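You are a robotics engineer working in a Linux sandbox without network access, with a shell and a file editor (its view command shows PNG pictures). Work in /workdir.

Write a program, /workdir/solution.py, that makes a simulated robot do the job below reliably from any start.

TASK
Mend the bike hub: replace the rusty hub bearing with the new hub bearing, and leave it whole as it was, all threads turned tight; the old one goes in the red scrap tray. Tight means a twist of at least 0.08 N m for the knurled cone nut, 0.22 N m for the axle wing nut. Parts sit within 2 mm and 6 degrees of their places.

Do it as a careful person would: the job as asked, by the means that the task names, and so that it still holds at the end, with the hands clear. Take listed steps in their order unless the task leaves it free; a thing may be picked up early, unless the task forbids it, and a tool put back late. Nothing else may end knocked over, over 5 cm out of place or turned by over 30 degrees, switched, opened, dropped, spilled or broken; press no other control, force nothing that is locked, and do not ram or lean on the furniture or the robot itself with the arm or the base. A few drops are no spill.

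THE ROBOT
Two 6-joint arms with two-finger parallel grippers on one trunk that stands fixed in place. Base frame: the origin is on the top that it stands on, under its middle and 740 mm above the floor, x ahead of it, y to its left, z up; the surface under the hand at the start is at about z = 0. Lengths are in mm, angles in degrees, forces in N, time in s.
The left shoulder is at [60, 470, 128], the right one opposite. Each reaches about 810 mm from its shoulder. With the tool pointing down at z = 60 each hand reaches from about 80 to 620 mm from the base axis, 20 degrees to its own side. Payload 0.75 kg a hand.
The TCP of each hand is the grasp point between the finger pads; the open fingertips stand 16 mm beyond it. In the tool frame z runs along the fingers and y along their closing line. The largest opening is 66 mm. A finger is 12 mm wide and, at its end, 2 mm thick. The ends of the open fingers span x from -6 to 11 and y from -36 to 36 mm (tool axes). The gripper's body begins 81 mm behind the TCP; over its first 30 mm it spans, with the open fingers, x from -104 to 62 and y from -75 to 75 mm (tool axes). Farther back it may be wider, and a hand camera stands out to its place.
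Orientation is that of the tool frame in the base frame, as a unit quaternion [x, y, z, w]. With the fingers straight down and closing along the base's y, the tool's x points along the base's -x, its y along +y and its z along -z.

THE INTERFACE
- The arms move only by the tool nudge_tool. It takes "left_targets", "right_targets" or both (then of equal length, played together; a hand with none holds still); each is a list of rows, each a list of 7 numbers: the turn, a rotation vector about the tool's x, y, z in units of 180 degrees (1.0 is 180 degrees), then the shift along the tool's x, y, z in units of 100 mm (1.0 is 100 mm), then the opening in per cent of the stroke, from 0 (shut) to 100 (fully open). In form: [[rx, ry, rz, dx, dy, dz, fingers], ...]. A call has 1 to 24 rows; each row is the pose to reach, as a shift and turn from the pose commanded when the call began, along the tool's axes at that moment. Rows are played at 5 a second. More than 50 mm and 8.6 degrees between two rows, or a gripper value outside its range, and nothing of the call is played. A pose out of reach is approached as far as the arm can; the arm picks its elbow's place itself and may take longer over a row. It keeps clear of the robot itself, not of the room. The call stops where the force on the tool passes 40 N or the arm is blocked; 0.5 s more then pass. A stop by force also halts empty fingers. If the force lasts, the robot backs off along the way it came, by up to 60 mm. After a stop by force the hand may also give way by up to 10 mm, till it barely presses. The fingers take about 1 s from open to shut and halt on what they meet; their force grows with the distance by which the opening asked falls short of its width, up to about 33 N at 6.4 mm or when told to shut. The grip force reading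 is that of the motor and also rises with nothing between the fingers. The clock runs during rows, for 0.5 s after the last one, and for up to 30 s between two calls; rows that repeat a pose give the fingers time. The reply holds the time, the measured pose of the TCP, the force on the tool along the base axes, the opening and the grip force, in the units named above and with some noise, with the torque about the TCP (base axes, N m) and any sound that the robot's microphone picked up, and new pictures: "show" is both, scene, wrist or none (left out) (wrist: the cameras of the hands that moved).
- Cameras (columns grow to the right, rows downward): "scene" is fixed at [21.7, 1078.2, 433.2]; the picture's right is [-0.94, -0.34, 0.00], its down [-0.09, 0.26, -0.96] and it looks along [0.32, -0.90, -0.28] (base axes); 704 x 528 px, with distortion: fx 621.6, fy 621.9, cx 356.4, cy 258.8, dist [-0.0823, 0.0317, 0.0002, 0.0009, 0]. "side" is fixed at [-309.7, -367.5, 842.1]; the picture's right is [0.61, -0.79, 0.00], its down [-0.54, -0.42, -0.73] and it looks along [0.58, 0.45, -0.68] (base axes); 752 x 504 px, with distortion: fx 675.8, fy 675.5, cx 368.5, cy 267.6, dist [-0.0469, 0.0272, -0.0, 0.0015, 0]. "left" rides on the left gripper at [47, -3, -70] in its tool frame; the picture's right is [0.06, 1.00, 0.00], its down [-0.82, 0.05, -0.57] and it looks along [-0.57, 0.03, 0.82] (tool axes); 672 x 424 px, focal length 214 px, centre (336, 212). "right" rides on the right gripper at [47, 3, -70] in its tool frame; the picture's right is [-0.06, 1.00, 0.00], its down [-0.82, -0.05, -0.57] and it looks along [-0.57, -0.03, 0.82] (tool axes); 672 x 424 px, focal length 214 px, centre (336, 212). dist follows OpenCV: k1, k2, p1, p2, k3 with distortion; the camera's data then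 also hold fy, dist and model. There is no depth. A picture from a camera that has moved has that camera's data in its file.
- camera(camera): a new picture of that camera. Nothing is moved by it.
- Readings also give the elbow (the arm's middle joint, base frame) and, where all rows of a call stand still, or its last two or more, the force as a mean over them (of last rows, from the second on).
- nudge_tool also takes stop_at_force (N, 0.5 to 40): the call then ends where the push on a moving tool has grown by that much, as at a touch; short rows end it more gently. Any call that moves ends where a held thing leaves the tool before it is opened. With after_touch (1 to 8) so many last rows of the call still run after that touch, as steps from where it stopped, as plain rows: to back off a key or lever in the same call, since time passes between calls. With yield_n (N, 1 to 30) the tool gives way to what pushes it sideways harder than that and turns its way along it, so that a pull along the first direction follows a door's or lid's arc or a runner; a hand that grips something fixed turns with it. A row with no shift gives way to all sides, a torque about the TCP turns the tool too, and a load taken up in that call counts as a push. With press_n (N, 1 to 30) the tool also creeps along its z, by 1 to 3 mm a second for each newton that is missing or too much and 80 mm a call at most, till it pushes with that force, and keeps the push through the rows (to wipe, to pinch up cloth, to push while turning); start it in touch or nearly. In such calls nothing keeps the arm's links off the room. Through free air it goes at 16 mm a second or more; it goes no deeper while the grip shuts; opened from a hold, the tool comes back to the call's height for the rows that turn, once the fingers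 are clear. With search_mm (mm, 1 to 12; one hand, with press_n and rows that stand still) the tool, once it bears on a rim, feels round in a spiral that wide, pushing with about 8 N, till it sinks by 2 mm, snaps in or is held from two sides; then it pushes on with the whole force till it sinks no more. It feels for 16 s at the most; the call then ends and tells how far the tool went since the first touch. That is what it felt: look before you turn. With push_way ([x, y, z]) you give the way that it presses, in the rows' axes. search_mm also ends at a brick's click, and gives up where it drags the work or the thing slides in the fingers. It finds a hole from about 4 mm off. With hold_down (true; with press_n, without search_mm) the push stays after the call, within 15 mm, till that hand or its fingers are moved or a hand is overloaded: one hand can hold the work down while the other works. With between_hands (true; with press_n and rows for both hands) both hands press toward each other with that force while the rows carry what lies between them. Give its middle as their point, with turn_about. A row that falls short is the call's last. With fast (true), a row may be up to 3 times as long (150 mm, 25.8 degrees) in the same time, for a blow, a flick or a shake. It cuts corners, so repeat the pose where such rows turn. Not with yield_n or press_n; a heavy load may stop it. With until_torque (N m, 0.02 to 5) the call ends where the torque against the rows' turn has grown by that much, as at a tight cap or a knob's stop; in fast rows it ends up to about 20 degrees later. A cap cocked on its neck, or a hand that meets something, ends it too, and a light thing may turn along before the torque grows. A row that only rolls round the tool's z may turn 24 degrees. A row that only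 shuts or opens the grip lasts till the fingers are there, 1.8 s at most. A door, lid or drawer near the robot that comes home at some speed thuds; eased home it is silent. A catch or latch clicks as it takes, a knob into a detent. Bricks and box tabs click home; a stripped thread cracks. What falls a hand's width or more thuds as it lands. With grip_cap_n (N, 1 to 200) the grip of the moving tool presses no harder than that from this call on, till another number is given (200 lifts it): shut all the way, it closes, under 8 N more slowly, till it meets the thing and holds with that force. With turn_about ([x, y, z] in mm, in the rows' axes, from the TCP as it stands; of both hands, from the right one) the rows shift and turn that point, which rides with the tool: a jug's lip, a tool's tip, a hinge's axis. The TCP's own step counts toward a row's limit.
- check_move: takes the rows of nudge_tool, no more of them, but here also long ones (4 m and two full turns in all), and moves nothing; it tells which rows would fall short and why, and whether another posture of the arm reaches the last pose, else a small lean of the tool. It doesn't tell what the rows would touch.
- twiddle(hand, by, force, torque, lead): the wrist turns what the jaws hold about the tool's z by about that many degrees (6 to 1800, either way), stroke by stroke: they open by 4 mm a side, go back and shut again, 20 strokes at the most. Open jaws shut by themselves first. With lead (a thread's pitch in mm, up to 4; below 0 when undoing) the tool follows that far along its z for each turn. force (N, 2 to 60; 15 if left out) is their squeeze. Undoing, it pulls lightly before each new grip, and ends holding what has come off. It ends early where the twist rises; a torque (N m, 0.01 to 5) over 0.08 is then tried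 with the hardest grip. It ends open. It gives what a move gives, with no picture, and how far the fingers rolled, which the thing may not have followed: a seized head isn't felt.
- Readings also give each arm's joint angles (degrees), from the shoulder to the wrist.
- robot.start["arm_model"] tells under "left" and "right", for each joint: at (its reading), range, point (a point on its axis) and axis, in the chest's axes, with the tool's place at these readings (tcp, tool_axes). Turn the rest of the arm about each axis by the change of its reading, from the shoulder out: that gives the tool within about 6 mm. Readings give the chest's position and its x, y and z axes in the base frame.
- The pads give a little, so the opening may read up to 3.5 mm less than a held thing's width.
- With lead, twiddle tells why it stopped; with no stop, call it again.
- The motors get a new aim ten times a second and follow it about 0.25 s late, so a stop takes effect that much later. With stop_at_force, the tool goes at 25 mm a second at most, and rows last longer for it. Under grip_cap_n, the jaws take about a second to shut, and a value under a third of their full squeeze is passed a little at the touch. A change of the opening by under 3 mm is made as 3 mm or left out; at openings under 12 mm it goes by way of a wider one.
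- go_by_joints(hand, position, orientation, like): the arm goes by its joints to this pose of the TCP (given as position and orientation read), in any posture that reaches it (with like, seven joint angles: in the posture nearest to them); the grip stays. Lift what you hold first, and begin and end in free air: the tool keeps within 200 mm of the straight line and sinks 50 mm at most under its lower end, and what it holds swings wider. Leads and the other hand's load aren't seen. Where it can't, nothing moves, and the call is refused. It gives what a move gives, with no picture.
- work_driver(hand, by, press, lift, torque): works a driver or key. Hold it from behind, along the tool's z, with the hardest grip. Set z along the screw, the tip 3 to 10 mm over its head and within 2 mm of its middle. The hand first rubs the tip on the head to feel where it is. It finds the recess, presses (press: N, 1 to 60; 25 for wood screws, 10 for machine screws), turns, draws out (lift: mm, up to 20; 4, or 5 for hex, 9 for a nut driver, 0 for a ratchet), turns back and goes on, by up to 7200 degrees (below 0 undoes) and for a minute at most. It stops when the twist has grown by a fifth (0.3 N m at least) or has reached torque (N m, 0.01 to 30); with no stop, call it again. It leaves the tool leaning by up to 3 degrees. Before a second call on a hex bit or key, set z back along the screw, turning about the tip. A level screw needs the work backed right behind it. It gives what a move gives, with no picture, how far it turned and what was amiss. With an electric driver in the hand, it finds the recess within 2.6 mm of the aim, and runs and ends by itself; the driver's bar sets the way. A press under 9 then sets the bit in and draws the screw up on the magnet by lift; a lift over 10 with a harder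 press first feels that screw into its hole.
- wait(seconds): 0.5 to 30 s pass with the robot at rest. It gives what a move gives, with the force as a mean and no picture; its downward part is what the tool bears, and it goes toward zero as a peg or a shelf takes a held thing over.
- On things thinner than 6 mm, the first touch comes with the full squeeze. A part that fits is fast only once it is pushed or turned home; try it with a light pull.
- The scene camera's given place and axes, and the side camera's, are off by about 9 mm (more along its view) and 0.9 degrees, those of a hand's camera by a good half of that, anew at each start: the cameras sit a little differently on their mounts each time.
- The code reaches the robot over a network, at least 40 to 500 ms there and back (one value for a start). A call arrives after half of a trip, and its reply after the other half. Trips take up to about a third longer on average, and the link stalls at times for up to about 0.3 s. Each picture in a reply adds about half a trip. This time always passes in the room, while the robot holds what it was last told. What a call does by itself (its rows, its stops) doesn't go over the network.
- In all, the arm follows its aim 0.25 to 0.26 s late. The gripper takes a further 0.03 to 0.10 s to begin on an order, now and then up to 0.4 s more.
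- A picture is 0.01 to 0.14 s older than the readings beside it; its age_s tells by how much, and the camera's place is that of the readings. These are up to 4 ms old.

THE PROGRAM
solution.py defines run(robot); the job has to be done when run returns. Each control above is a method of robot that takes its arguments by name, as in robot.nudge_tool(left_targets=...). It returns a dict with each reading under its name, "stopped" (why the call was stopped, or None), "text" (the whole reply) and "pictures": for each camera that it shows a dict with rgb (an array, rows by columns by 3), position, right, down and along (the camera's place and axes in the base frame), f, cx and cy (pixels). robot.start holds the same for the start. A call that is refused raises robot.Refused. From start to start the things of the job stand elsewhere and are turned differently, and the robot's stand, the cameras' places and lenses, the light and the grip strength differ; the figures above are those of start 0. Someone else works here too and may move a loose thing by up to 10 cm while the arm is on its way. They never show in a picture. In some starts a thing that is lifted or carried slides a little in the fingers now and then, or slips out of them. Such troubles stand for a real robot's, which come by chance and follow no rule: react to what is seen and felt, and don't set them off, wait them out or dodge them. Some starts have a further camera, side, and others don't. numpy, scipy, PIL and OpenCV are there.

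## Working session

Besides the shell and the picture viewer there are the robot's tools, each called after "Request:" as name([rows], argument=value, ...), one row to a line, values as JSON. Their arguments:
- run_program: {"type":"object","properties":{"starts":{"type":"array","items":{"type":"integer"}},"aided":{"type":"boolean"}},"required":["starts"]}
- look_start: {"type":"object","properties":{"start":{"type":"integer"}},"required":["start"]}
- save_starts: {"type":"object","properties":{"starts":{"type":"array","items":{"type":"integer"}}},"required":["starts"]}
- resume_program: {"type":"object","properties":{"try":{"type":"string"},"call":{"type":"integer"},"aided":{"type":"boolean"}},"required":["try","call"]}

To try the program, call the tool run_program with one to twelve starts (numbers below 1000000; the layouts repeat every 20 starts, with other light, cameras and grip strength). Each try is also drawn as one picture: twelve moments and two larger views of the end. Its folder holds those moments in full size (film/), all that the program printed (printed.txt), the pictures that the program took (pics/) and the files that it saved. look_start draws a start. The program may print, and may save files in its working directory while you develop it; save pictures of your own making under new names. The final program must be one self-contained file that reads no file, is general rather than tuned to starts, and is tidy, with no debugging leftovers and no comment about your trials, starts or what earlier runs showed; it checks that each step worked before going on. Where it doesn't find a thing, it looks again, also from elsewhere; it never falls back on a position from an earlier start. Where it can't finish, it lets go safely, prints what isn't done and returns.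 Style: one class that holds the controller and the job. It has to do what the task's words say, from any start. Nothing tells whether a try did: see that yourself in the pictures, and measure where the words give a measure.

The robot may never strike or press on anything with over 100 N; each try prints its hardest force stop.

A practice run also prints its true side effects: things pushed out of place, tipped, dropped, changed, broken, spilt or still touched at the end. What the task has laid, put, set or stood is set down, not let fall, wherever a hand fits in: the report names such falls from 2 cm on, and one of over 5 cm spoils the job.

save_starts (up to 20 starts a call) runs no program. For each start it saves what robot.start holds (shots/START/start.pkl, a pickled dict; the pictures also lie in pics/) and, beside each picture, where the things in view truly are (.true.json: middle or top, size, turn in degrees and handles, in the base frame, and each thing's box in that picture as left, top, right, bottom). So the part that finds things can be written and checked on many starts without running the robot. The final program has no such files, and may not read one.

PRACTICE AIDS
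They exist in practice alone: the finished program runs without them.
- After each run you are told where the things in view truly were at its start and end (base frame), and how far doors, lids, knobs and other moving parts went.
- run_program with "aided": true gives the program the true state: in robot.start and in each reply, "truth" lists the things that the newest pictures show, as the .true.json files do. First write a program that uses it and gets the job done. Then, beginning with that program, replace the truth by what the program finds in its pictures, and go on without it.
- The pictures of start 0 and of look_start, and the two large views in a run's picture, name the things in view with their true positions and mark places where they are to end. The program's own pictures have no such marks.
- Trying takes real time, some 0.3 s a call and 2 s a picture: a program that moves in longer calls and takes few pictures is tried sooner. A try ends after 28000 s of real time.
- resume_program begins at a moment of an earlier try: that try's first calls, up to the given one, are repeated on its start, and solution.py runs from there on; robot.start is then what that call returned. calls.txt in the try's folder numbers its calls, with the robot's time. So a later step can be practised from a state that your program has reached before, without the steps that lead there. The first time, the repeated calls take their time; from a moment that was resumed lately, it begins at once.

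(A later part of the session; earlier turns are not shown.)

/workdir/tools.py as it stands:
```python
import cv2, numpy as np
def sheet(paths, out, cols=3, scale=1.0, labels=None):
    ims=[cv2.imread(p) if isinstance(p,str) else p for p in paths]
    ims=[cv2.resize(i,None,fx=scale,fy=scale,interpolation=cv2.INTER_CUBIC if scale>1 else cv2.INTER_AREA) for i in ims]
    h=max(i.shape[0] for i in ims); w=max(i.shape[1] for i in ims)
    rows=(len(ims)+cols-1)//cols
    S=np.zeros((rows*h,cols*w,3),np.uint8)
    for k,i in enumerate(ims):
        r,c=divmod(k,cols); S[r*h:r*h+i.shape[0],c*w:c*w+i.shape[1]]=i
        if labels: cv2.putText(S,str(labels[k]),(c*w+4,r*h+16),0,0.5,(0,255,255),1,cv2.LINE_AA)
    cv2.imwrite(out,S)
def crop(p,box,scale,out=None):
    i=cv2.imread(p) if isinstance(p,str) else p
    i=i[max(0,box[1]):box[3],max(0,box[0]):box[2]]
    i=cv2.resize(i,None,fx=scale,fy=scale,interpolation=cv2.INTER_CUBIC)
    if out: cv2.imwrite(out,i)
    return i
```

View /workdir/tmp/a.png

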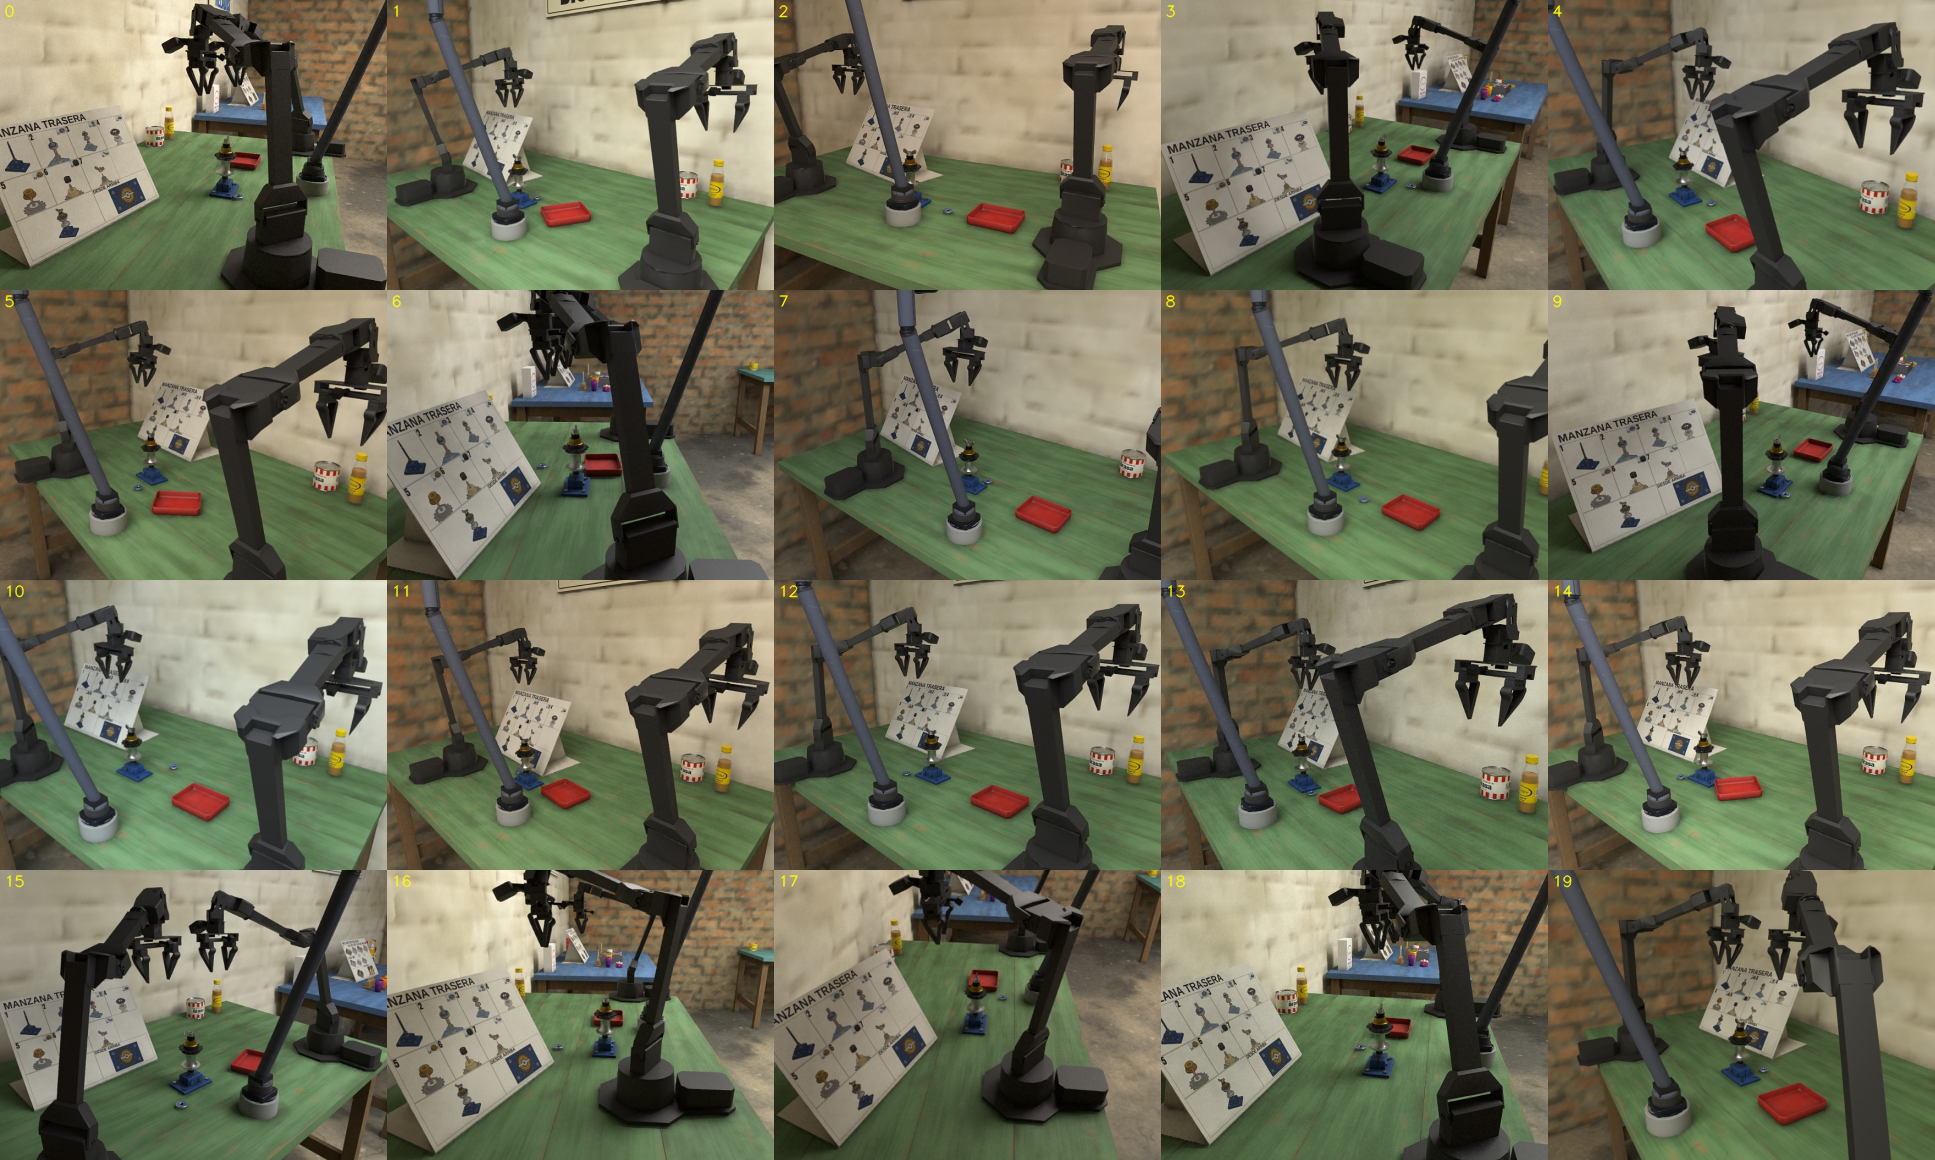

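View /workdir/tmp/b.png

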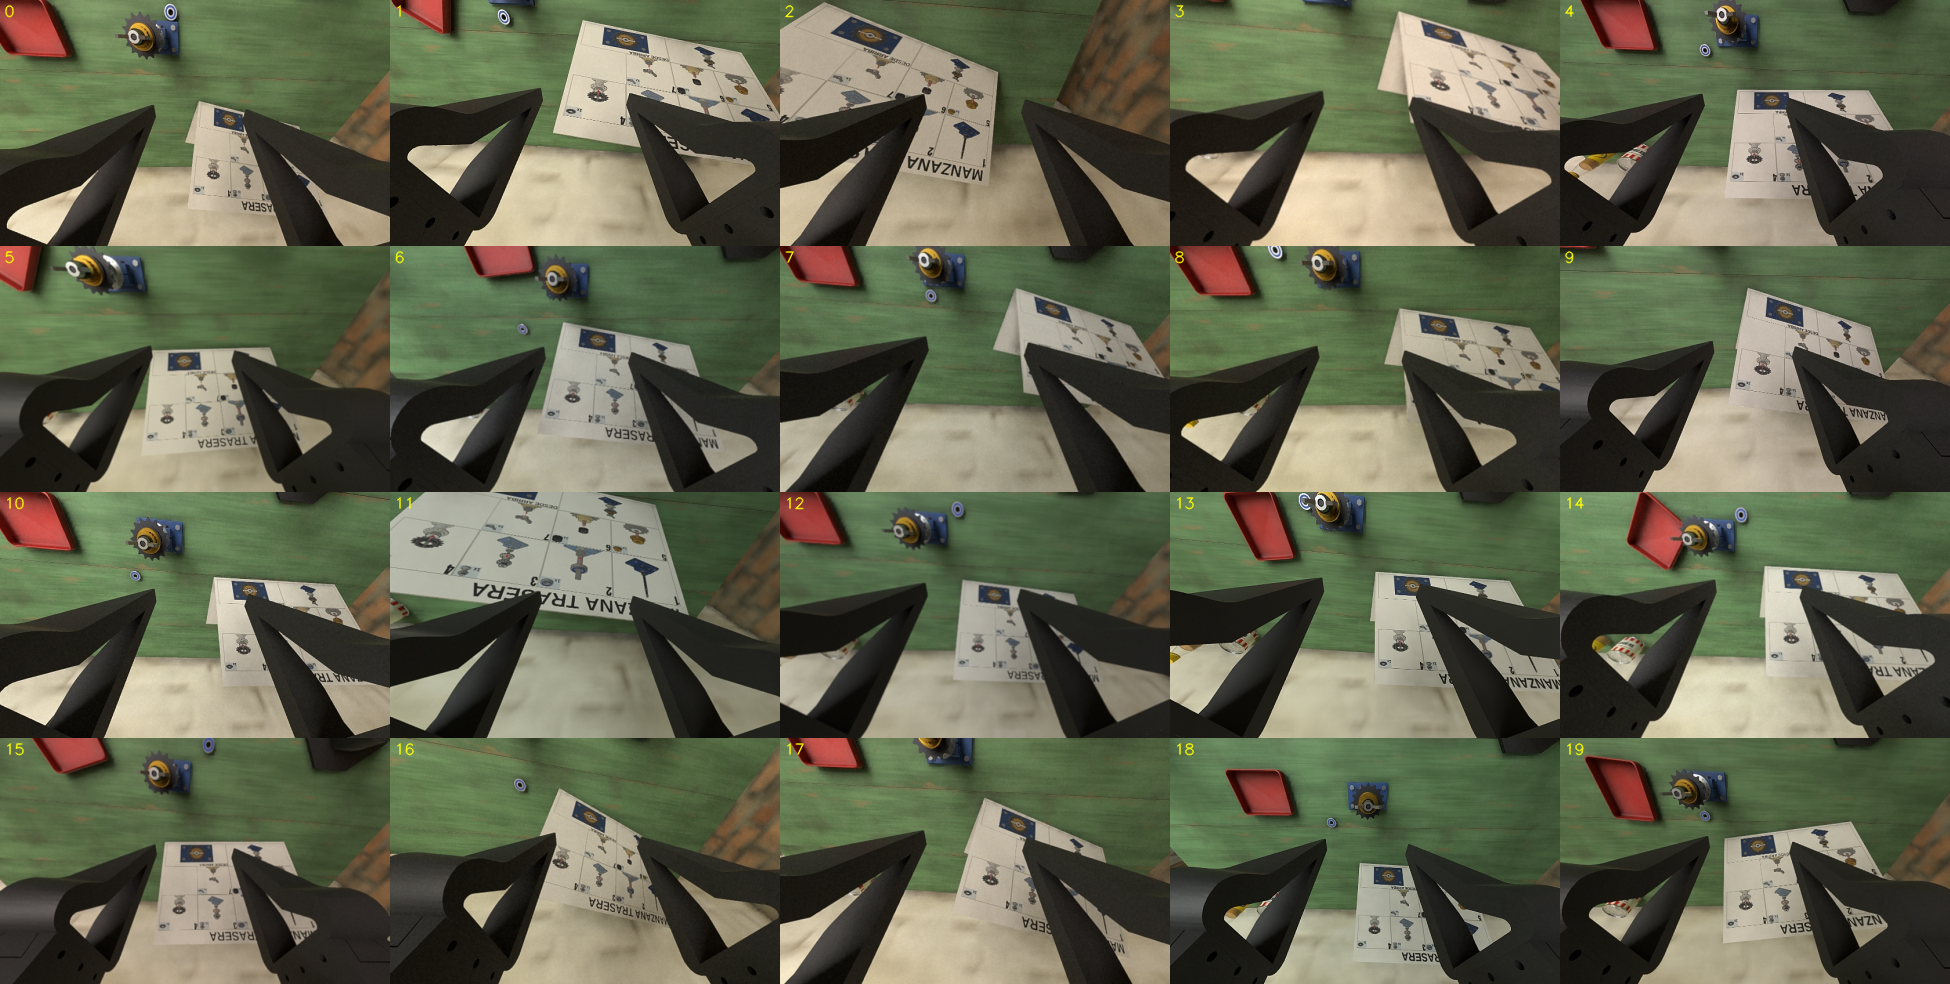

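View /workdir/tmp/c.png

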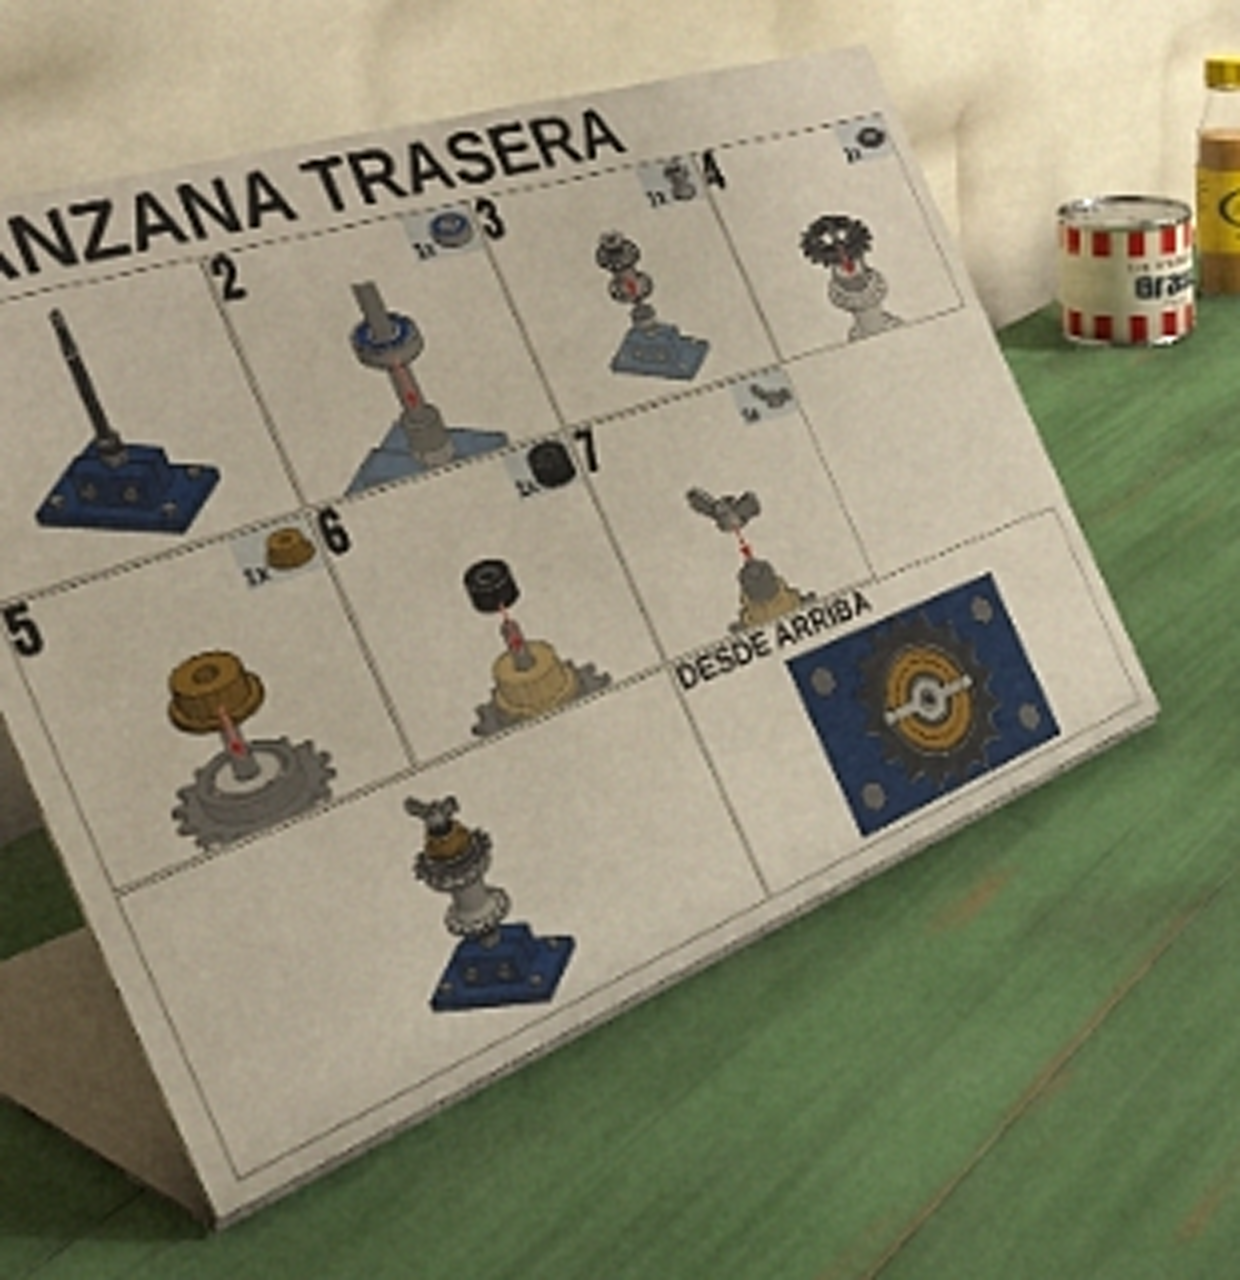

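```bash
cd /workdir; python3 -c "
import json,pickle,numpy as np,os
from scipy.spatial.transform import Rotation as R
np.set_printoptions(precision=3,suppress=True,linewidth=200)
for i in range(20):
    s=pickle.load(open(f'shots/{i}/start.pkl','rb'))
    print(i,list(s.keys())[-6:] if i==0 else '', 'side' in s['pictures'])
    for h in ['left','right']:
        p=s['pictures'][h]; Rt=R.from_quat(s[h+'_orientation']).as_matrix()
        print('   ',h,Rt.T@(p['position']-s[h+'_position']),Rt.T@p['along'],Rt.T@p['right'],p['f'],p['cx'],p['cy'],p['rgb'].shape,p.get('dist'))
    p=s['pictures']['scene']; print('    scene',p['position'],p['f'],p['rgb'].shape)
    for c in ['scene','side','left','right']:
        if not os.path.exists(f'shots/{i}/pics/000_{c}.true.json'): continue
        for t in json.load(open(f'shots/{i}/pics/000_{c}.true.json'))['things']:
            if t['name']=='scrap' and c=='scene': print('    ',t)
"
```

```text
0 ['right_joint angles', 'right_elbow', 'chest position', 'chest axes', 'pictures', 'arm_model'] True
    left [ 46.25   -2.682 -70.062] [-0.574  0.033  0.818] [0.06  0.998 0.001] 214.0 336.0 212.0 (424, 672, 3) None
    right [ 48.443   3.515 -69.669] [-0.575 -0.036  0.817] [-0.06   0.998  0.001] 214.0 336.0 212.0 (424, 672, 3) None
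    scene [  21.7 1078.2  433.2] 621.6 (528, 704, 3)
     {'name': 'scrap', 'top': [255.0, -190.0, 4.0], 'size': [134.0, 104.0], 'yaw': -90.0}
1  True
    left [ 46.199  -2.82  -69.653] [-0.573  0.034  0.819] [ 0.058  0.998 -0.   ] 214.0 336.0 212.0 (424, 672, 3) None
    right [ 47.69    3.634 -69.42 ] [-0.574 -0.034  0.818] [-0.061  0.998 -0.002] 214.0 336.0 212.0 (424, 672, 3) None
    scene [-524.5 -723.2  461.3] 595.1 (528, 704, 3)
     {'name': 'scrap', 'top': [176.0, -57.0, 4.0], 'size': [134.0, 104.0], 'yaw': -31.0}
2  True
    left [ 47.741  -3.62  -69.847] [-0.574  0.034  0.818] [0.061 0.998 0.002] 214.0 336.0 212.0 (424, 672, 3) None
    right [ 46.285   3.269 -69.566] [-0.575 -0.034  0.818] [-0.059  0.998  0.   ] 214.0 336.0 212.0 (424, 672, 3) None
    scene [-742.5 -538.4  431.8] 635.6 (528, 704, 3)
     {'name': 'scrap', 'top': [105.0, -240.0, 4.0], 'size': [134.0, 104.0], 'yaw': -90.0}
3  True
    left [ 46.687  -3.285 -69.872] [-0.573  0.035  0.819] [ 0.061  0.998 -0.001] 214.0 336.0 212.0 (424, 672, 3) None
    right [ 47.535   3.254 -69.841] [-0.573 -0.033  0.819] [-0.058  0.998 -0.001] 214.0 336.0 212.0 (424, 672, 3) None
    scene [-323.7 1008.   513.2] 622.1 (528, 704, 3)
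     {'name': 'scrap', 'top': [155.0, -190.0, 4.0], 'size': [134.0, 104.0], 'yaw': -90.0}
4  True
    left [ 46.984  -3.727 -69.765] [-0.574  0.033  0.818] [0.06  0.998 0.002] 214.0 336.0 212.0 (424, 672, 3) None
    right [ 47.145   3.646 -69.532] [-0.574 -0.036  0.818] [-0.06   0.998  0.002] 214.0 336.0 212.0 (424, 672, 3) None
    scene [-291.4 -831.2  518. ] 652.7 (528, 704, 3)
     {'name': 'scrap', 'top': [205.0, -140.0, 4.0], 'size': [134.0, 104.0], 'yaw': -90.0}
5  True
    left [ 46.4    -3.34  -69.768] [-0.574  0.032  0.818] [0.058 0.998 0.003] 214.0 336.0 212.0 (424, 672, 3) None
    right [ 47.209   3.966 -69.84 ] [-0.574 -0.034  0.818] [-0.06   0.998 -0.   ] 214.0 336.0 212.0 (424, 672, 3) None
    scene [-352.7 -801.6  534.2] 634.6 (528, 704, 3)
     {'name': 'scrap', 'top': [212.0, -24.0, 4.0], 'size': [134.0, 104.0], 'yaw': -42.0}
6  True
    left [ 46.943  -3.807 -69.785] [-0.575  0.033  0.818] [0.06  0.998 0.001] 214.0 336.0 212.0 (424, 672, 3) None
    right [ 46.803   3.905 -69.981] [-0.573 -0.035  0.819] [-0.06   0.998  0.001] 214.0 336.0 212.0 (424, 672, 3) None
    scene [119.  940.7 416.2] 651.1 (528, 704, 3)
     {'name': 'scrap', 'top': [143.0, -97.0, 4.0], 'size': [134.0, 104.0], 'yaw': -84.0}
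7  True
    left [ 46.563  -2.697 -70.16 ] [-0.574  0.034  0.818] [0.06  0.998 0.   ] 214.0 336.0 212.0 (424, 672, 3) None
    right [ 48.027   2.851 -69.534] [-0.574 -0.036  0.818] [-0.059  0.998  0.002] 214.0 336.0 212.0 (424, 672, 3) None
    scene [-631.1 -523.7  648.3] 655.1 (528, 704, 3)
     {'name': 'scrap', 'top': [205.0, -140.0, 4.0], 'size': [134.0, 104.0], 'yaw': -90.0}
8  True
    left [ 46.148  -2.484 -69.76 ] [-0.573  0.035  0.819] [ 0.059  0.998 -0.001] 214.0 336.0 212.0 (424, 672, 3) None
    right [ 48.489   2.713 -69.73 ] [-0.574 -0.034  0.818] [-0.061  0.998 -0.002] 214.0 336.0 212.0 (424, 672, 3) None
    scene [-570.7 -642.1  568.1] 655.1 (528, 704, 3)
     {'name': 'scrap', 'top': [205.0, -140.0, 4.0], 'size': [134.0, 104.0], 'yaw': -90.0}
9  True
    left [ 47.053  -1.786 -69.946] [-0.574  0.035  0.818] [ 0.059  0.998 -0.001] 214.0 336.0 212.0 (424, 672, 3) None
    right [ 47.81   2.07 -69.83] [-0.573 -0.035  0.819] [-0.061  0.998  0.   ] 214.0 336.0 212.0 (424, 672, 3) None
    scene [-272.6  933.9  591.2] 627.9 (528, 704, 3)
     {'name': 'scrap', 'top': [155.0, -190.0, 4.0], 'size': [134.0, 104.0], 'yaw': -90.0}
10  True
    left [ 47.356  -1.395 -69.74 ] [-0.573  0.035  0.819] [ 0.06   0.998 -0.001] 214.0 336.0 212.0 (424, 672, 3) None
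    right [ 47.742   1.466 -69.635] [-0.573 -0.034  0.819] [-0.059  0.998  0.   ] 214.0 336.0 212.0 (424, 672, 3) None
    scene [-429.8 -669.3  605.4] 636.8 (528, 704, 3)
     {'name': 'scrap', 'top': [255.0, -140.0, 4.0], 'size': [134.0, 104.0], 'yaw': -90.0}
11  True
    left [ 47.941  -2.22  -69.839] [-0.574  0.033  0.818] [0.059 0.998 0.001] 214.0 336.0 212.0 (424, 672, 3) None
    right [ 47.194   2.147 -70.036] [-0.572 -0.035  0.819] [-0.061  0.998 -0.   ] 214.0 336.0 212.0 (424, 672, 3) None
    scene [-440.  -716.9  520.3] 571.5 (528, 704, 3)
     {'name': 'scrap', 'top': [187.0, -24.0, 4.0], 'size': [134.0, 104.0], 'yaw': 84.0}
12  True
    left [ 46.153  -2.294 -69.559] [-0.575  0.034  0.818] [ 0.06   0.998 -0.   ] 214.0 336.0 212.0 (424, 672, 3) None
    right [ 48.734   2.957 -69.726] [-0.575 -0.036  0.817] [-0.061  0.998  0.001] 214.0 336.0 212.0 (424, 672, 3) None
    scene [-475.  -706.   472.9] 613.5 (528, 704, 3)
     {'name': 'scrap', 'top': [255.0, -190.0, 4.0], 'size': [134.0, 104.0], 'yaw': -90.0}
13  True
    left [ 49.346  -2.969 -68.947] [-0.574  0.035  0.818] [0.061 0.998 0.   ] 214.0 336.0 212.0 (424, 672, 3) None
    right [ 46.535   2.252 -69.651] [-0.574 -0.035  0.818] [-0.061  0.998 -0.   ] 214.0 336.0 212.0 (424, 672, 3) None
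    scene [-273.6 -862.6  445.8] 655.1 (528, 704, 3)
     {'name': 'scrap', 'top': [257.0, -42.0, 4.0], 'size': [134.0, 104.0], 'yaw': -172.0}
14  True
    left [ 48.149  -3.499 -69.455] [-0.573  0.033  0.819] [0.059 0.998 0.001] 214.0 336.0 212.0 (424, 672, 3) None
    right [ 46.001   3.16  -69.85 ] [-0.572 -0.036  0.819] [-0.06   0.998  0.001] 214.0 336.0 212.0 (424, 672, 3) None
    scene [-471.1 -703.   521.7] 627.1 (528, 704, 3)
     {'name': 'scrap', 'top': [268.0, -42.0, 4.0], 'size': [134.0, 104.0], 'yaw': -39.0}
15  True
    left [ 46.694  -3.94  -69.772] [-0.573  0.036  0.819] [ 0.061  0.998 -0.001] 214.0 336.0 212.0 (424, 672, 3) None
    right [ 47.14    4.012 -69.487] [-0.574 -0.035  0.818] [-0.061  0.998 -0.001] 214.0 336.0 212.0 (424, 672, 3) None
    scene [-455.2  642.   517.6] 602.1 (528, 704, 3)
     {'name': 'scrap', 'top': [156.0, -177.0, 4.0], 'size': [134.0, 104.0], 'yaw': -72.0}
16  True
    left [ 47.742  -2.239 -69.852] [-0.574  0.032  0.818] [0.058 0.998 0.002] 214.0 336.0 212.0 (424, 672, 3) None
    right [ 46.973   2.046 -69.753] [-0.574 -0.035  0.818] [-0.061  0.998 -0.001] 214.0 336.0 212.0 (424, 672, 3) None
    scene [ 138.6 1148.   418.2] 606.3 (528, 704, 3)
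     {'name': 'scrap', 'top': [155.0, -90.0, 4.0], 'size': [134.0, 104.0], 'yaw': -90.0}
17  True
    left [ 47.853  -1.789 -69.94 ] [-0.575  0.034  0.817] [0.062 0.998 0.002] 214.0 336.0 212.0 (424, 672, 3) None
    right [ 47.533   1.649 -69.638] [-0.576 -0.034  0.817] [-0.06   0.998 -0.   ] 214.0 336.0 212.0 (424, 672, 3) None
    scene [ 129.4 1092.   616.3] 611.7 (528, 704, 3)
     {'name': 'scrap', 'top': [205.0, -90.0, 4.0], 'size': [134.0, 104.0], 'yaw': -90.0}
18  True
    left [ 46.299  -3.137 -69.864] [-0.573  0.034  0.819] [0.06  0.998 0.   ] 214.0 336.0 212.0 (424, 672, 3) None
    right [ 47.85    3.519 -69.575] [-0.573 -0.034  0.818] [-0.059  0.998  0.   ] 214.0 336.0 212.0 (424, 672, 3) None
    scene [137.7 963.5 433.8] 655.1 (528, 704, 3)
     {'name': 'scrap', 'top': [255.0, -190.0, 4.0], 'size': [134.0, 104.0], 'yaw': -90.0}
19  True
    left [ 48.452  -2.291 -70.04 ] [-0.575  0.034  0.818] [0.06  0.998 0.   ] 214.0 336.0 212.0 (424, 672, 3) None
    right [ 46.31    1.808 -69.654] [-0.573 -0.035  0.819] [-0.061  0.998  0.001] 214.0 336.0 212.0 (424, 672, 3) None
    scene [-191.5 -576.9  437.5] 562.7 (528, 704, 3)
     {'name': 'scrap', 'top': [277.0, -106.0, 4.0], 'size': [134.0, 104.0], 'yaw': -4.0}
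```

```bash
cd /workdir; cat > solution.py <<'E'
import os, sys, pickle, time
import numpy as np
from scipy.spatial.transform import Rotation as Rot
np.set_printoptions(precision=2, suppress=True, linewidth=200)

def orient(yaw, tilt):
    """fingers lean outward along heading yaw by tilt; camera on the near/lower side"""
    down = np.array([[-1.,0,0],[0,1,0],[0,0,-1]])
    return (Rot.from_euler('z', yaw, degrees=True)*Rot.from_euler('y', -tilt, degrees=True)).as_matrix() @ down

class A:
    def __init__(s, robot, h):
        s.r=robot; s.h=h; s.last=robot.start
        s.p=np.array(robot.start[h+'_position'],float); s.R=Rot.from_quat(robot.start[h+'_orientation']).as_matrix(); s.g=100
    def meas(s):
        return np.array(s.last[s.h+'_position']), Rot.from_quat(s.last[s.h+'_orientation']).as_matrix()
    def move(s,p,R=None,g=None,step=30,hold=1,**kw):
        p=np.array(p,float); R=s.R if R is None else R; g=s.g if g is None else g
        rv=Rot.from_matrix(s.R.T@R).as_rotvec(); d=s.R.T@(p-s.p)
        n=max(1,int(np.ceil(max(np.linalg.norm(d)/step,np.degrees(np.linalg.norm(rv))/8))))
        if n+hold>24:
            s.move((s.p+p)/2,s.R@Rot.from_rotvec(rv/2).as_matrix(),g,step,0); return s.move(p,R,g,step,hold,**kw)
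        rows=[list(rv*k/n/np.pi)+list(d*k/n/100)+[g] for k in range(1,n+1)]
        rows+= [rows[-1]]*hold
        s.last=s.r.nudge_tool(**{s.h+'_targets':rows},**kw)
        s.p,s.R,s.g=p,R,g
        mp,mR=s.meas()
        print(s.h,'t',s.last['t'],'cmd',p,'err',mp-p,np.degrees(Rot.from_matrix(mR@R.T).as_rotvec()),'F',s.last[s.h+'_wrist_force'],s.last[s.h+'_moment'],s.last['stopped'],s.last[s.h+'_joint angles'])
        return s.last

def run(robot):
    print(os.getcwd(), dir(robot)); print(robot.start.get('truth'))
    L=A(robot,'left'); Rr=A(robot,'right')
    hub=np.array([260,100,0.])
    r=L.move(hub+[0,0,260],orient(0,0),show='wrist'); print(r['text']); print(r.keys()); print(r.get('truth'))
    L.move(hub+[0,0,215],orient(0,0),show='both')
    L.move(hub+[0,0,195],orient(0,0),show='wrist')
    L.move(hub+[0,0,215],orient(-60,0),show='wrist')
    u=np.array([np.cos(np.radians(-60)),np.sin(np.radians(-60)),0])
    L.move(hub-u*40+[0,0,205],orient(-60,30),show='wrist')
    L.move(hub-u*70+[0,0,160],orient(-60,45),show='wrist')
    L.move(hub-u*70+[0,0,110],orient(-60,55),show='wrist')
    L.move(hub-u*70+[0,0,70],orient(-60,55),show='both')
    L.move(hub-u*90+[0,0,220],orient(-60,30))
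    L.move([209,139,220],orient(-60,0),show='wrist')
    L.move([150,200,220],orient(-60,0))
    L.move([150,200,60],orient(-60,0),show='wrist')
    L.move([150,200,60],orient(-60,0),g=50,hold=5,show='wrist')
    L.move([150,200,60],orient(-60,0),g=0,hold=5,show='wrist')
    r=robot.wait(seconds=1); print(r['text'])
    r=robot.camera(camera='left'); print(r['text'], r.keys())
    r=robot.check_move(left_targets=[[0,0,0,0,0,-1,0],[0,0,0,-5,0,-1,0]]); print(r)
E
```

```text
(no output)
```

Request:
run_program(starts=[0], aided=true)

```text
start 0: the program ran to its end; ended at 31 s after 17 calls; force stops 1, the hardest at 85 N; side effects: bh axle is still touched; bh bearing is still touched; picture: runs/002_start0/film.png
truly, at the start (base frame, mm): new hub bearing middle [209.0, 139.0, 5.0], turned 115.0 degrees; flanged hub shell middle [260.0, 100.0, 93.0], turned -90.0 degrees; three-lug sprocket middle [260.0, 100.0, 123.0], turned -90.0 degrees; axle spacer middle [260.0, 100.0, 150.0], turned -90.0 degrees; knurled cone nut middle [260.0, 100.0, 137.0], turned -90.0 degrees; axle wing nut middle [260.0, 100.0, 166.0], turned -90.0 degrees; scrap top [255.0, -190.0, 4.0], turned -90.0 degrees; red scrap tray middle [255.0, -190.0, 13.0], turned -90.0 degrees; bike hub leaflet middle [572.0, 400.0, 133.0], turned -104.0 degrees
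truly, at the end (base frame, mm): new hub bearing middle [214.0, 166.0, 5.0], turned 131.0 degrees; flanged hub shell middle [260.0, 100.0, 93.0], turned -90.0 degrees; three-lug sprocket middle [260.0, 100.0, 123.0], turned -90.0 degrees; axle spacer middle [260.0, 100.0, 150.0], turned -90.0 degrees; knurled cone nut middle [260.0, 100.0, 137.0], turned -90.0 degrees; axle wing nut middle [260.0, 100.0, 166.0], turned -90.0 degrees; rusty hub bearing middle [260.0, 100.0, 60.0], turned -90.0 degrees; scrap top [255.0, -190.0, 4.0], turned -90.0 degrees; red scrap tray middle [255.0, -190.0, 13.0], turned -90.0 degrees; bike hub leaflet middle [572.0, 400.0, 133.0], turned -104.0 degrees
.3, 173.8]
left_elbow: [94.0, 393.9, 422.0]
right_position: [277.0, -82.8, 320.9]
right_orientation: [-0.002, 1.0, -0.007, -0.004]
right_wrist_force: [3.6, 8.1, 5.8]
right_mean force: [4.61, 8.88, 6.33]
right_moment: [-0.16, 0.06, -0.02]
right_finger_gap: 66.0
right_gripper_force: 0.0
right_joint angles: [60.7, 26.7, 0.0, 33.1, 0.1, 121.2, 60.5]
right_elbow: [152.0, -306.0, 369.0]
chest position: [0.1, 0.1, 128.0]
chest axes: [[1.0, 0.0, 0.0001], [0.0, 1.0, 0.0001], [-0.0001, -0.0001, 1.0]]
stops so far: 1, the hardest at 85 N
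taken dict_keys(['stopped', 'text', 'taken', 'truth', 'pictures'])
{'stopped': None, 'text': 'left hand would fall short: row 2 (row 2: the arm is stretched; short by 28.0 mm and 0.0 degrees; no clear posture reaches the last pose from here; it does with the tool turned by [-26.0, -15.0, 0.0] degrees about the base axes)', 'left hand would fall short': 'row 2 (row 2: the arm is stretched; short by 28.0 mm and 0.0 degrees; no clear posture reaches the last pose from here; it does with the tool turned by [-26.0, -15.0, 0.0] degrees about the base axes)', 'truth': [{'name': 'new hub bearing', 'centre': [214.0, 166.0, 5.0], 'size': [29.0, 29.0, 9.0], 'yaw': 131.0, 'tilt': 0, 'foot_top_z': [0.0, 9.0]}, {'name': 'flanged hub shell', 'centre': [260.0, 100.0, 93.0], 'size': [54.0, 54.0, 72.0], 'yaw': -90.0, 'tilt': 0, 'foot_top_z': [57.0, 129.0]}, {'name': 'three-lug sprocket', 'centre': [260.0, 100.0, 123.0], 'size': [69.0, 69.0, 12.0], 'yaw': -90.0, 'tilt': 0, 'foot_top_z': [117.0, 129.0]}, {'name': 'axle spacer', 'centre': [260.0, 100.0, 150.0], 'size': [21.0, 21.0, 12.0], 'yaw': -90.0, 'tilt': 0, 'foot_top_z': [144.0, 156.0]}, {'name': 'knurled cone nut', 'centre': [260.0, 100.0, 137.0], 'size': [39.0, 39.0, 15.0], 'yaw': -90.0, 'tilt': 0, 'foot_top_z': [129.0, 144.0]}, {'name': 'axle wing nut', 'centre': [260.0, 100.0, 166.0], 'size': [46.0, 17.0, 19.0], 'yaw': -90.0, 'tilt': 0, 'foot_top_z': [156.0, 175.0]}, {'name': 'rusty hub bearing', 'centre': [260.0, 100.0, 60.0], 'size': [29.0, 29.0, 9.0], 'yaw': -90.0, 'tilt': 0, 'foot_top_z': [55.0, 64.0]}, {'name': 'scrap', 'top': [255.0, -190.0, 4.0], 'size': [134.0, 104.0], 'yaw': -90.0}, {'name': 'red scrap tray', 'centre': [255.0, -190.0, 13.0], 'size': [140.0, 110.0, 25.0], 'yaw': -90.0, 'tilt': 0, 'foot_top_z': [0.0, 25.0]},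 {'name': 'bike hub leaflet', 'centre': [572.0, 400.0, 133.0], 'size': [420.0, 193.0, 265.0], 'yaw': -104.0, 'tilt': 0, 'foot_top_z': [0.0, 265.0]}], 'pictures': {}}
```

```bash
cd /workdir; ls -R runs; cut -c1-330 runs/002_start0/printed.txt | head -90; cat runs/002_start0/calls.txt | cut -c1-200
```

```text
runs:
002_start0

runs/002_start0:
calls.txt
film
film.png
pics
printed.txt
solution.py

runs/002_start0/film:
00_0s.png
01_3s.png
02_3s.png
03_9s.png
04_9s.png
05_13s.png
06_13s.png
07_19s.png
08_19s.png
09_28s.png
10_28s.png
11_31s.png

runs/002_start0/pics:
000_left.json
000_left.png
000_right.json
000_right.png
000_scene.json
000_scene.png
000_side.json
000_side.png
001_left.json
001_left.png
002_left.json
002_left.png
002_scene.json
002_scene.png
003_left.json
003_left.png
004_left.json
004_left.png
005_left.json
005_left.png
007_left.json
007_left.png
008_left.json
008_left.png
009_left.json
009_left.png
009_scene.json
009_scene.png
011_left.json
011_left.png
013_left.json
013_left.png
015_left.json
015_left.png
016_left.json
016_left.png
019_left.json
019_left.png
/workdir/runs/002_start0 ['Refused', '__class__', '__delattr__', '__dict__', '__dir__', '__doc__', '__eq__', '__firstlineno__', '__format__', '__ge__', '__getattr__', '__getattribute__', '__getstate__', '__gt__', '__hash__', '__init__', '__init_subclass__', '__le__', '__lt__', '__module__', '__ne__', '__new__', '__reduce__', '__
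[{'name': 'new hub bearing', 'centre': [209.0, 139.0, 5.0], 'size': [29.0, 29.0, 9.0], 'yaw': 115.0, 'tilt': 0, 'foot_top_z': [0.0, 9.0]}, {'name': 'flanged hub shell', 'centre': [260.0, 100.0, 93.0], 'size': [54.0, 54.0, 72.0], 'yaw': -90.0, 'tilt': 0, 'foot_top_z': [57.0, 129.0]}, {'name': 'three-lug sprocket', 'centre': [260.
left t 1.6 cmd [260. 100. 260.] err [0.9 2.7 4.7] [-0.34 -0.11  0.  ] F [1.1, -1.9, 6.0] [0.29, 0.07, 0.0] None [61.3, 12.3, 0.0, 66.9, 0.1, 100.3, 61.3]
t: 1.6
left_position: [260.9, 102.7, 264.7]
left_orientation: [0.0, 1.0, -0.003, 0.001]
left_wrist_force: [1.1, -1.9, 6.0]
left_moment: [0.29, 0.07, 0.0]
left_finger_gap: 66.0
left_gripper_force: 0.0
left_joint angles: [61.3, 12.3, 0.0, 66.9, 0.1, 100.3, 61.3]
left_elbow: [119.0, 362.8, 408.0]
right_position: [276.7, -83.1, 323.0]
right_orientation: [-0.002, 1.0, -0.007, -0.004]
right_wrist_force: [7.6, 13.9, 11.9]
right_moment: [-0.26, 0.08, -0.01]
right_finger_gap: 66.0
right_gripper_force: 0.0
right_joint angles: [60.8, 27.0, 0.0, 32.0, 0.0, 121.8, 60.5]
right_elbow: [152.1, -304.9, 368.1]
left joints allow a turn about the tool's z of: [230.0, -110.0]
chest position: [0.1, 0.1, 128.0]
chest axes: [[1.0, 0.0, 0.0], [0.0, 1.0, 0.0], [0.0, 0.0, 1.0]]
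dict_keys(['stopped', 'text', 't', 'left_position', 'left_orientation', 'left_wrist_force', 'left_moment', 'left_finger_gap', 'left_gripper_force', 'left_joint angles', 'left_elbow', 'right_position', 'right_orientation', 'right_wrist_force', 'right_moment', 'right_finger_gap', 'right_gripper_force', 'right_joint angles', 'right
[{'name': 'new hub bearing', 'centre': [209.0, 139.0, 5.0], 'size': [29.0, 29.0, 9.0], 'yaw': 115.0, 'tilt': 0, 'foot_top_z': [0.0, 9.0]}, {'name': 'flanged hub shell', 'centre': [260.0, 100.0, 93.0], 'size': [54.0, 54.0, 72.0], 'yaw': -90.0, 'tilt': 0, 'foot_top_z': [57.0, 129.0]}, {'name': 'three-lug sprocket', 'centre': [260.
left t 3.1 cmd [260. 100. 215.] err [ 1.8  1.5 -5.8] [0.69 0.23 0.11] F [8.1, -12.6, 5.3] [0.26, 0.25, -0.02] None [61.4, 12.4, 0.0, 77.5, -0.2, 90.9, 61.4]
left t 4.4 cmd [260. 100. 195.] err [ 2.3  1.  -3.8] [0.46 0.   0.11] F [5.9, -9.8, 4.3] [0.26, 0.21, 0.03] None [61.4, 12.4, 0.0, 80.9, -0.2, 87.1, 61.4]
left t 7.0 cmd [260. 100. 215.] err [ 0.7  1.5 -6.3] [0.73 0.11 0.51] F [-2.0, 5.6, -6.7] [-0.33, -0.08, 0.01] None [61.6, 12.4, 0.0, 77.6, -0.3, 90.9, 2.0]
left t 8.8 cmd [240.   134.64 205.  ] err [-0.1  -0.14 -2.2 ] [ 0.48  0.01 -0.02] F [5.1, -10.9, 3.2] [0.28, 0.06, 0.0] None [62.5, -13.5, 0.0, 114.5, -1.8, 49.5, 3.2]
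left t 10.2 cmd [225.   160.62 160.  ] err [ 1.2  -0.32 -1.5 ] [ 0.35  0.14 -0.14] F [3.7, -10.1, 0.9] [0.33, 0.04, 0.0] None [62.9, -22.6, 0.0, 137.7, -5.6, 20.5, 7.0]
left t 11.7 cmd [225.   160.62 110.  ] err [ 2.1   0.98 23.8 ] [3.39 1.87 0.38] F [-1.7, -1.9, 3.8] [0.34, -0.03, 0.14] None [63.2, -20.9, 0.0, 145.5, -32.9, 5.2, 34.9]
left t 13.5 cmd [225.   160.62  70.  ] err [ 0.5  -0.62 50.4 ] [3.19 2.34 0.69] F [1.0, -3.0, 1.6] [0.04, -0.01, 0.09] None [63.7, -18.7, 0.0, 146.8, -73.8, 3.2, 76.8]
left t 14.6 cmd [215.   177.94 220.  ] err [ 10.5  -17.94 -99.7 ] [-18.13 -10.67   0.1 ] F [0.3, -2.0, 0.9] [0.01, 0.0, 0.13] None [63.7, -18.7, 0.0, 146.9, -75.4, 3.2, 77.6]
left t 15.5 cmd [209. 139. 220.] err [ 16.1  21.1 -99.7] [-44.09 -25.68  -0.21] F [-0.2, -3.5, 0.5] [0.16, -0.21, 0.19] None [63.7, -18.7, 0.0, 146.9, -73.7, 3.1, 75.7]
left t 17.7 cmd [150. 200. 220.] err [  32.1   -5.7 -163.4] [-44.07 -25.16   0.37] F [1.8, -2.9, 3.8] [0.22, 0.26, -0.02] None [72.4, -14.4, 0.0, 160.9, -149.5, 19.0, 159.2]
left t 19.3 cmd [150. 200.  60.] err [ 53.9 -43.7 -46.6] [-43.89 -24.85  -0.26] F [-2.4, 3.9, 3.7] [0.1, -0.31, 0.21] stopped in row 5 (left hand): the force on the tool passed its limit at 85 N (the readings are from after the stop); the commanded pose is now the measured one [69.2, 5.1, 0.0, 154.2, -166.6, 30.0, 174.1]
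left t 21.7 cmd [150. 200.  60.] err [ 65.9 -37.1 -46.5] [-43.11 -25.68   1.87] F [2.8, 6.6, 1.4] [-0.17, -0.33, 0.21] None [67.0, 4.9, 0.0, 154.2, -166.1, 29.7, 173.8]
left t 28.5 cmd [150. 200.  60.] err [ 70.3 -33.9 -45.8] [-42.87 -25.96   2.83] F [1.1, 12.5, 8.4] [0.04, -0.2, 0.3] None [66.1, 4.6, 0.0, 154.3, -166.1, 29.3, 173.8]
t: 30.3
left_position: [220.2, 166.2, 14.2]
left_orientation: [0.432, 0.796, -0.204, 0.371]
left_wrist_force: [2.0, 13.5, 8.3]
left_mean force: [1.86, 13.26, 8.63]
left_moment: [0.13, -0.18, 0.29]
left_finger_gap: 17.4
left_gripper_force: 33.3
left_joint angles: [66.1, 4.5, 0.0, 154.3, -166.1, 29.3, 173.8]
left_elbow: [94.0, 393.9, 422.0]
right_position: [277.0, -82.8, 320.9]
right_orientation: [-0.002, 1.0, -0.007, -0.004]
right_wrist_force: [3.6, 8.1, 5.8]
right_mean force: [4.61, 8.88, 6.33]
right_moment: [-0.16, 0.06, -0.02]
right_finger_gap: 66.0
right_gripper_force: 0.0
right_joint angles: [60.7, 26.7, 0.0, 33.1, 0.1, 121.2, 60.5]
right_elbow: [152.0, -306.0, 369.0]
chest position: [0.1, 0.1, 128.0]
chest axes: [[1.0, 0.0, 0.0001], [0.0, 1.0, 0.0001], [-0.0001, -0.0001, 1.0]]
stops so far: 1, the hardest at 85 N
taken dict_keys(['stopped', 'text', 'taken', 'truth', 'pictures'])
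{'stopped': None, 'text': 'left hand would fall short: row 2 (row 2: the arm is stretched; short by 28.0 mm and 0.0 degrees; no clear posture reaches the last pose from here; it does with the tool turned by [-26.0, -15.0, 0.0] degrees about the base axes)', 'left hand would fall short': 'row 2 (row 2: the arm is stretched; short
1 1.6 s nudge_tool
2 3.1 s nudge_tool
3 4.4 s nudge_tool
4 7.0 s nudge_tool
5 8.8 s nudge_tool
6 10.2 s nudge_tool
7 11.7 s nudge_tool
8 13.5 s nudge_tool
9 14.6 s nudge_tool
10 15.5 s nudge_tool
11 17.7 s nudge_tool
12 19.3 s nudge_tool
13 21.7 s nudge_tool
14 28.5 s nudge_tool
15 30.3 s wait
16 30.5 s camera
17 30.8 s check_move
```

View /workdir/runs/002_start0/film.png

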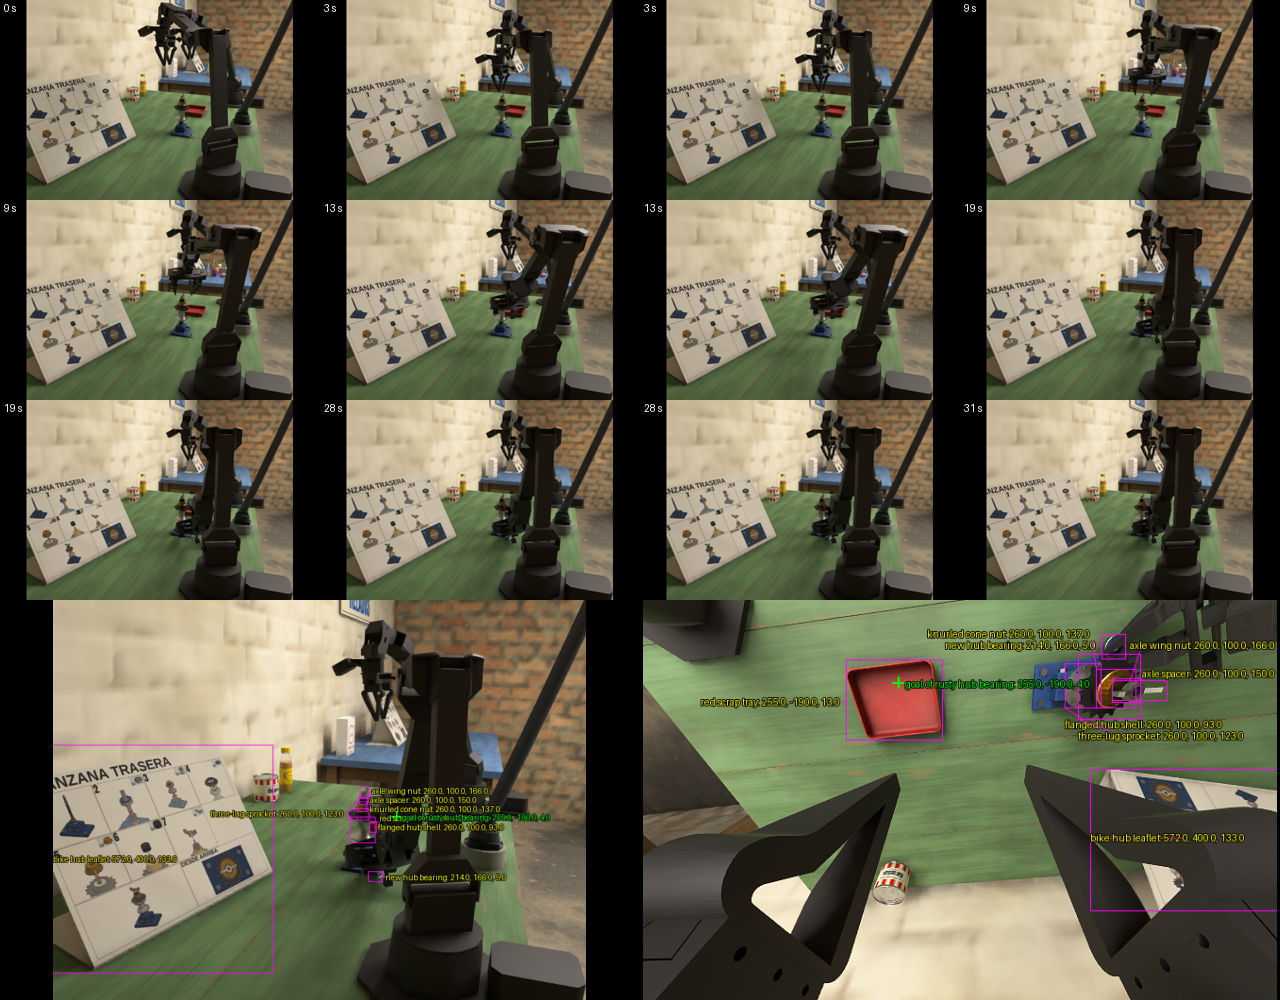

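```bash
cd /workdir; python3 -c "
from tools import *
d='runs/002_start0/pics/'
sheet([d+f'{i:03d}_left.png' for i in [1,2,3,4,5,7]],'tmp/a.png',2,1.4,[1,2,3,4,5,7])
sheet([d+f'{i:03d}_left.png' for i in [8,9,11,13,15,16]],'tmp/b.png',2,1.4,[8,9,11,13,15,16])
"
```

```text
(no output)
```

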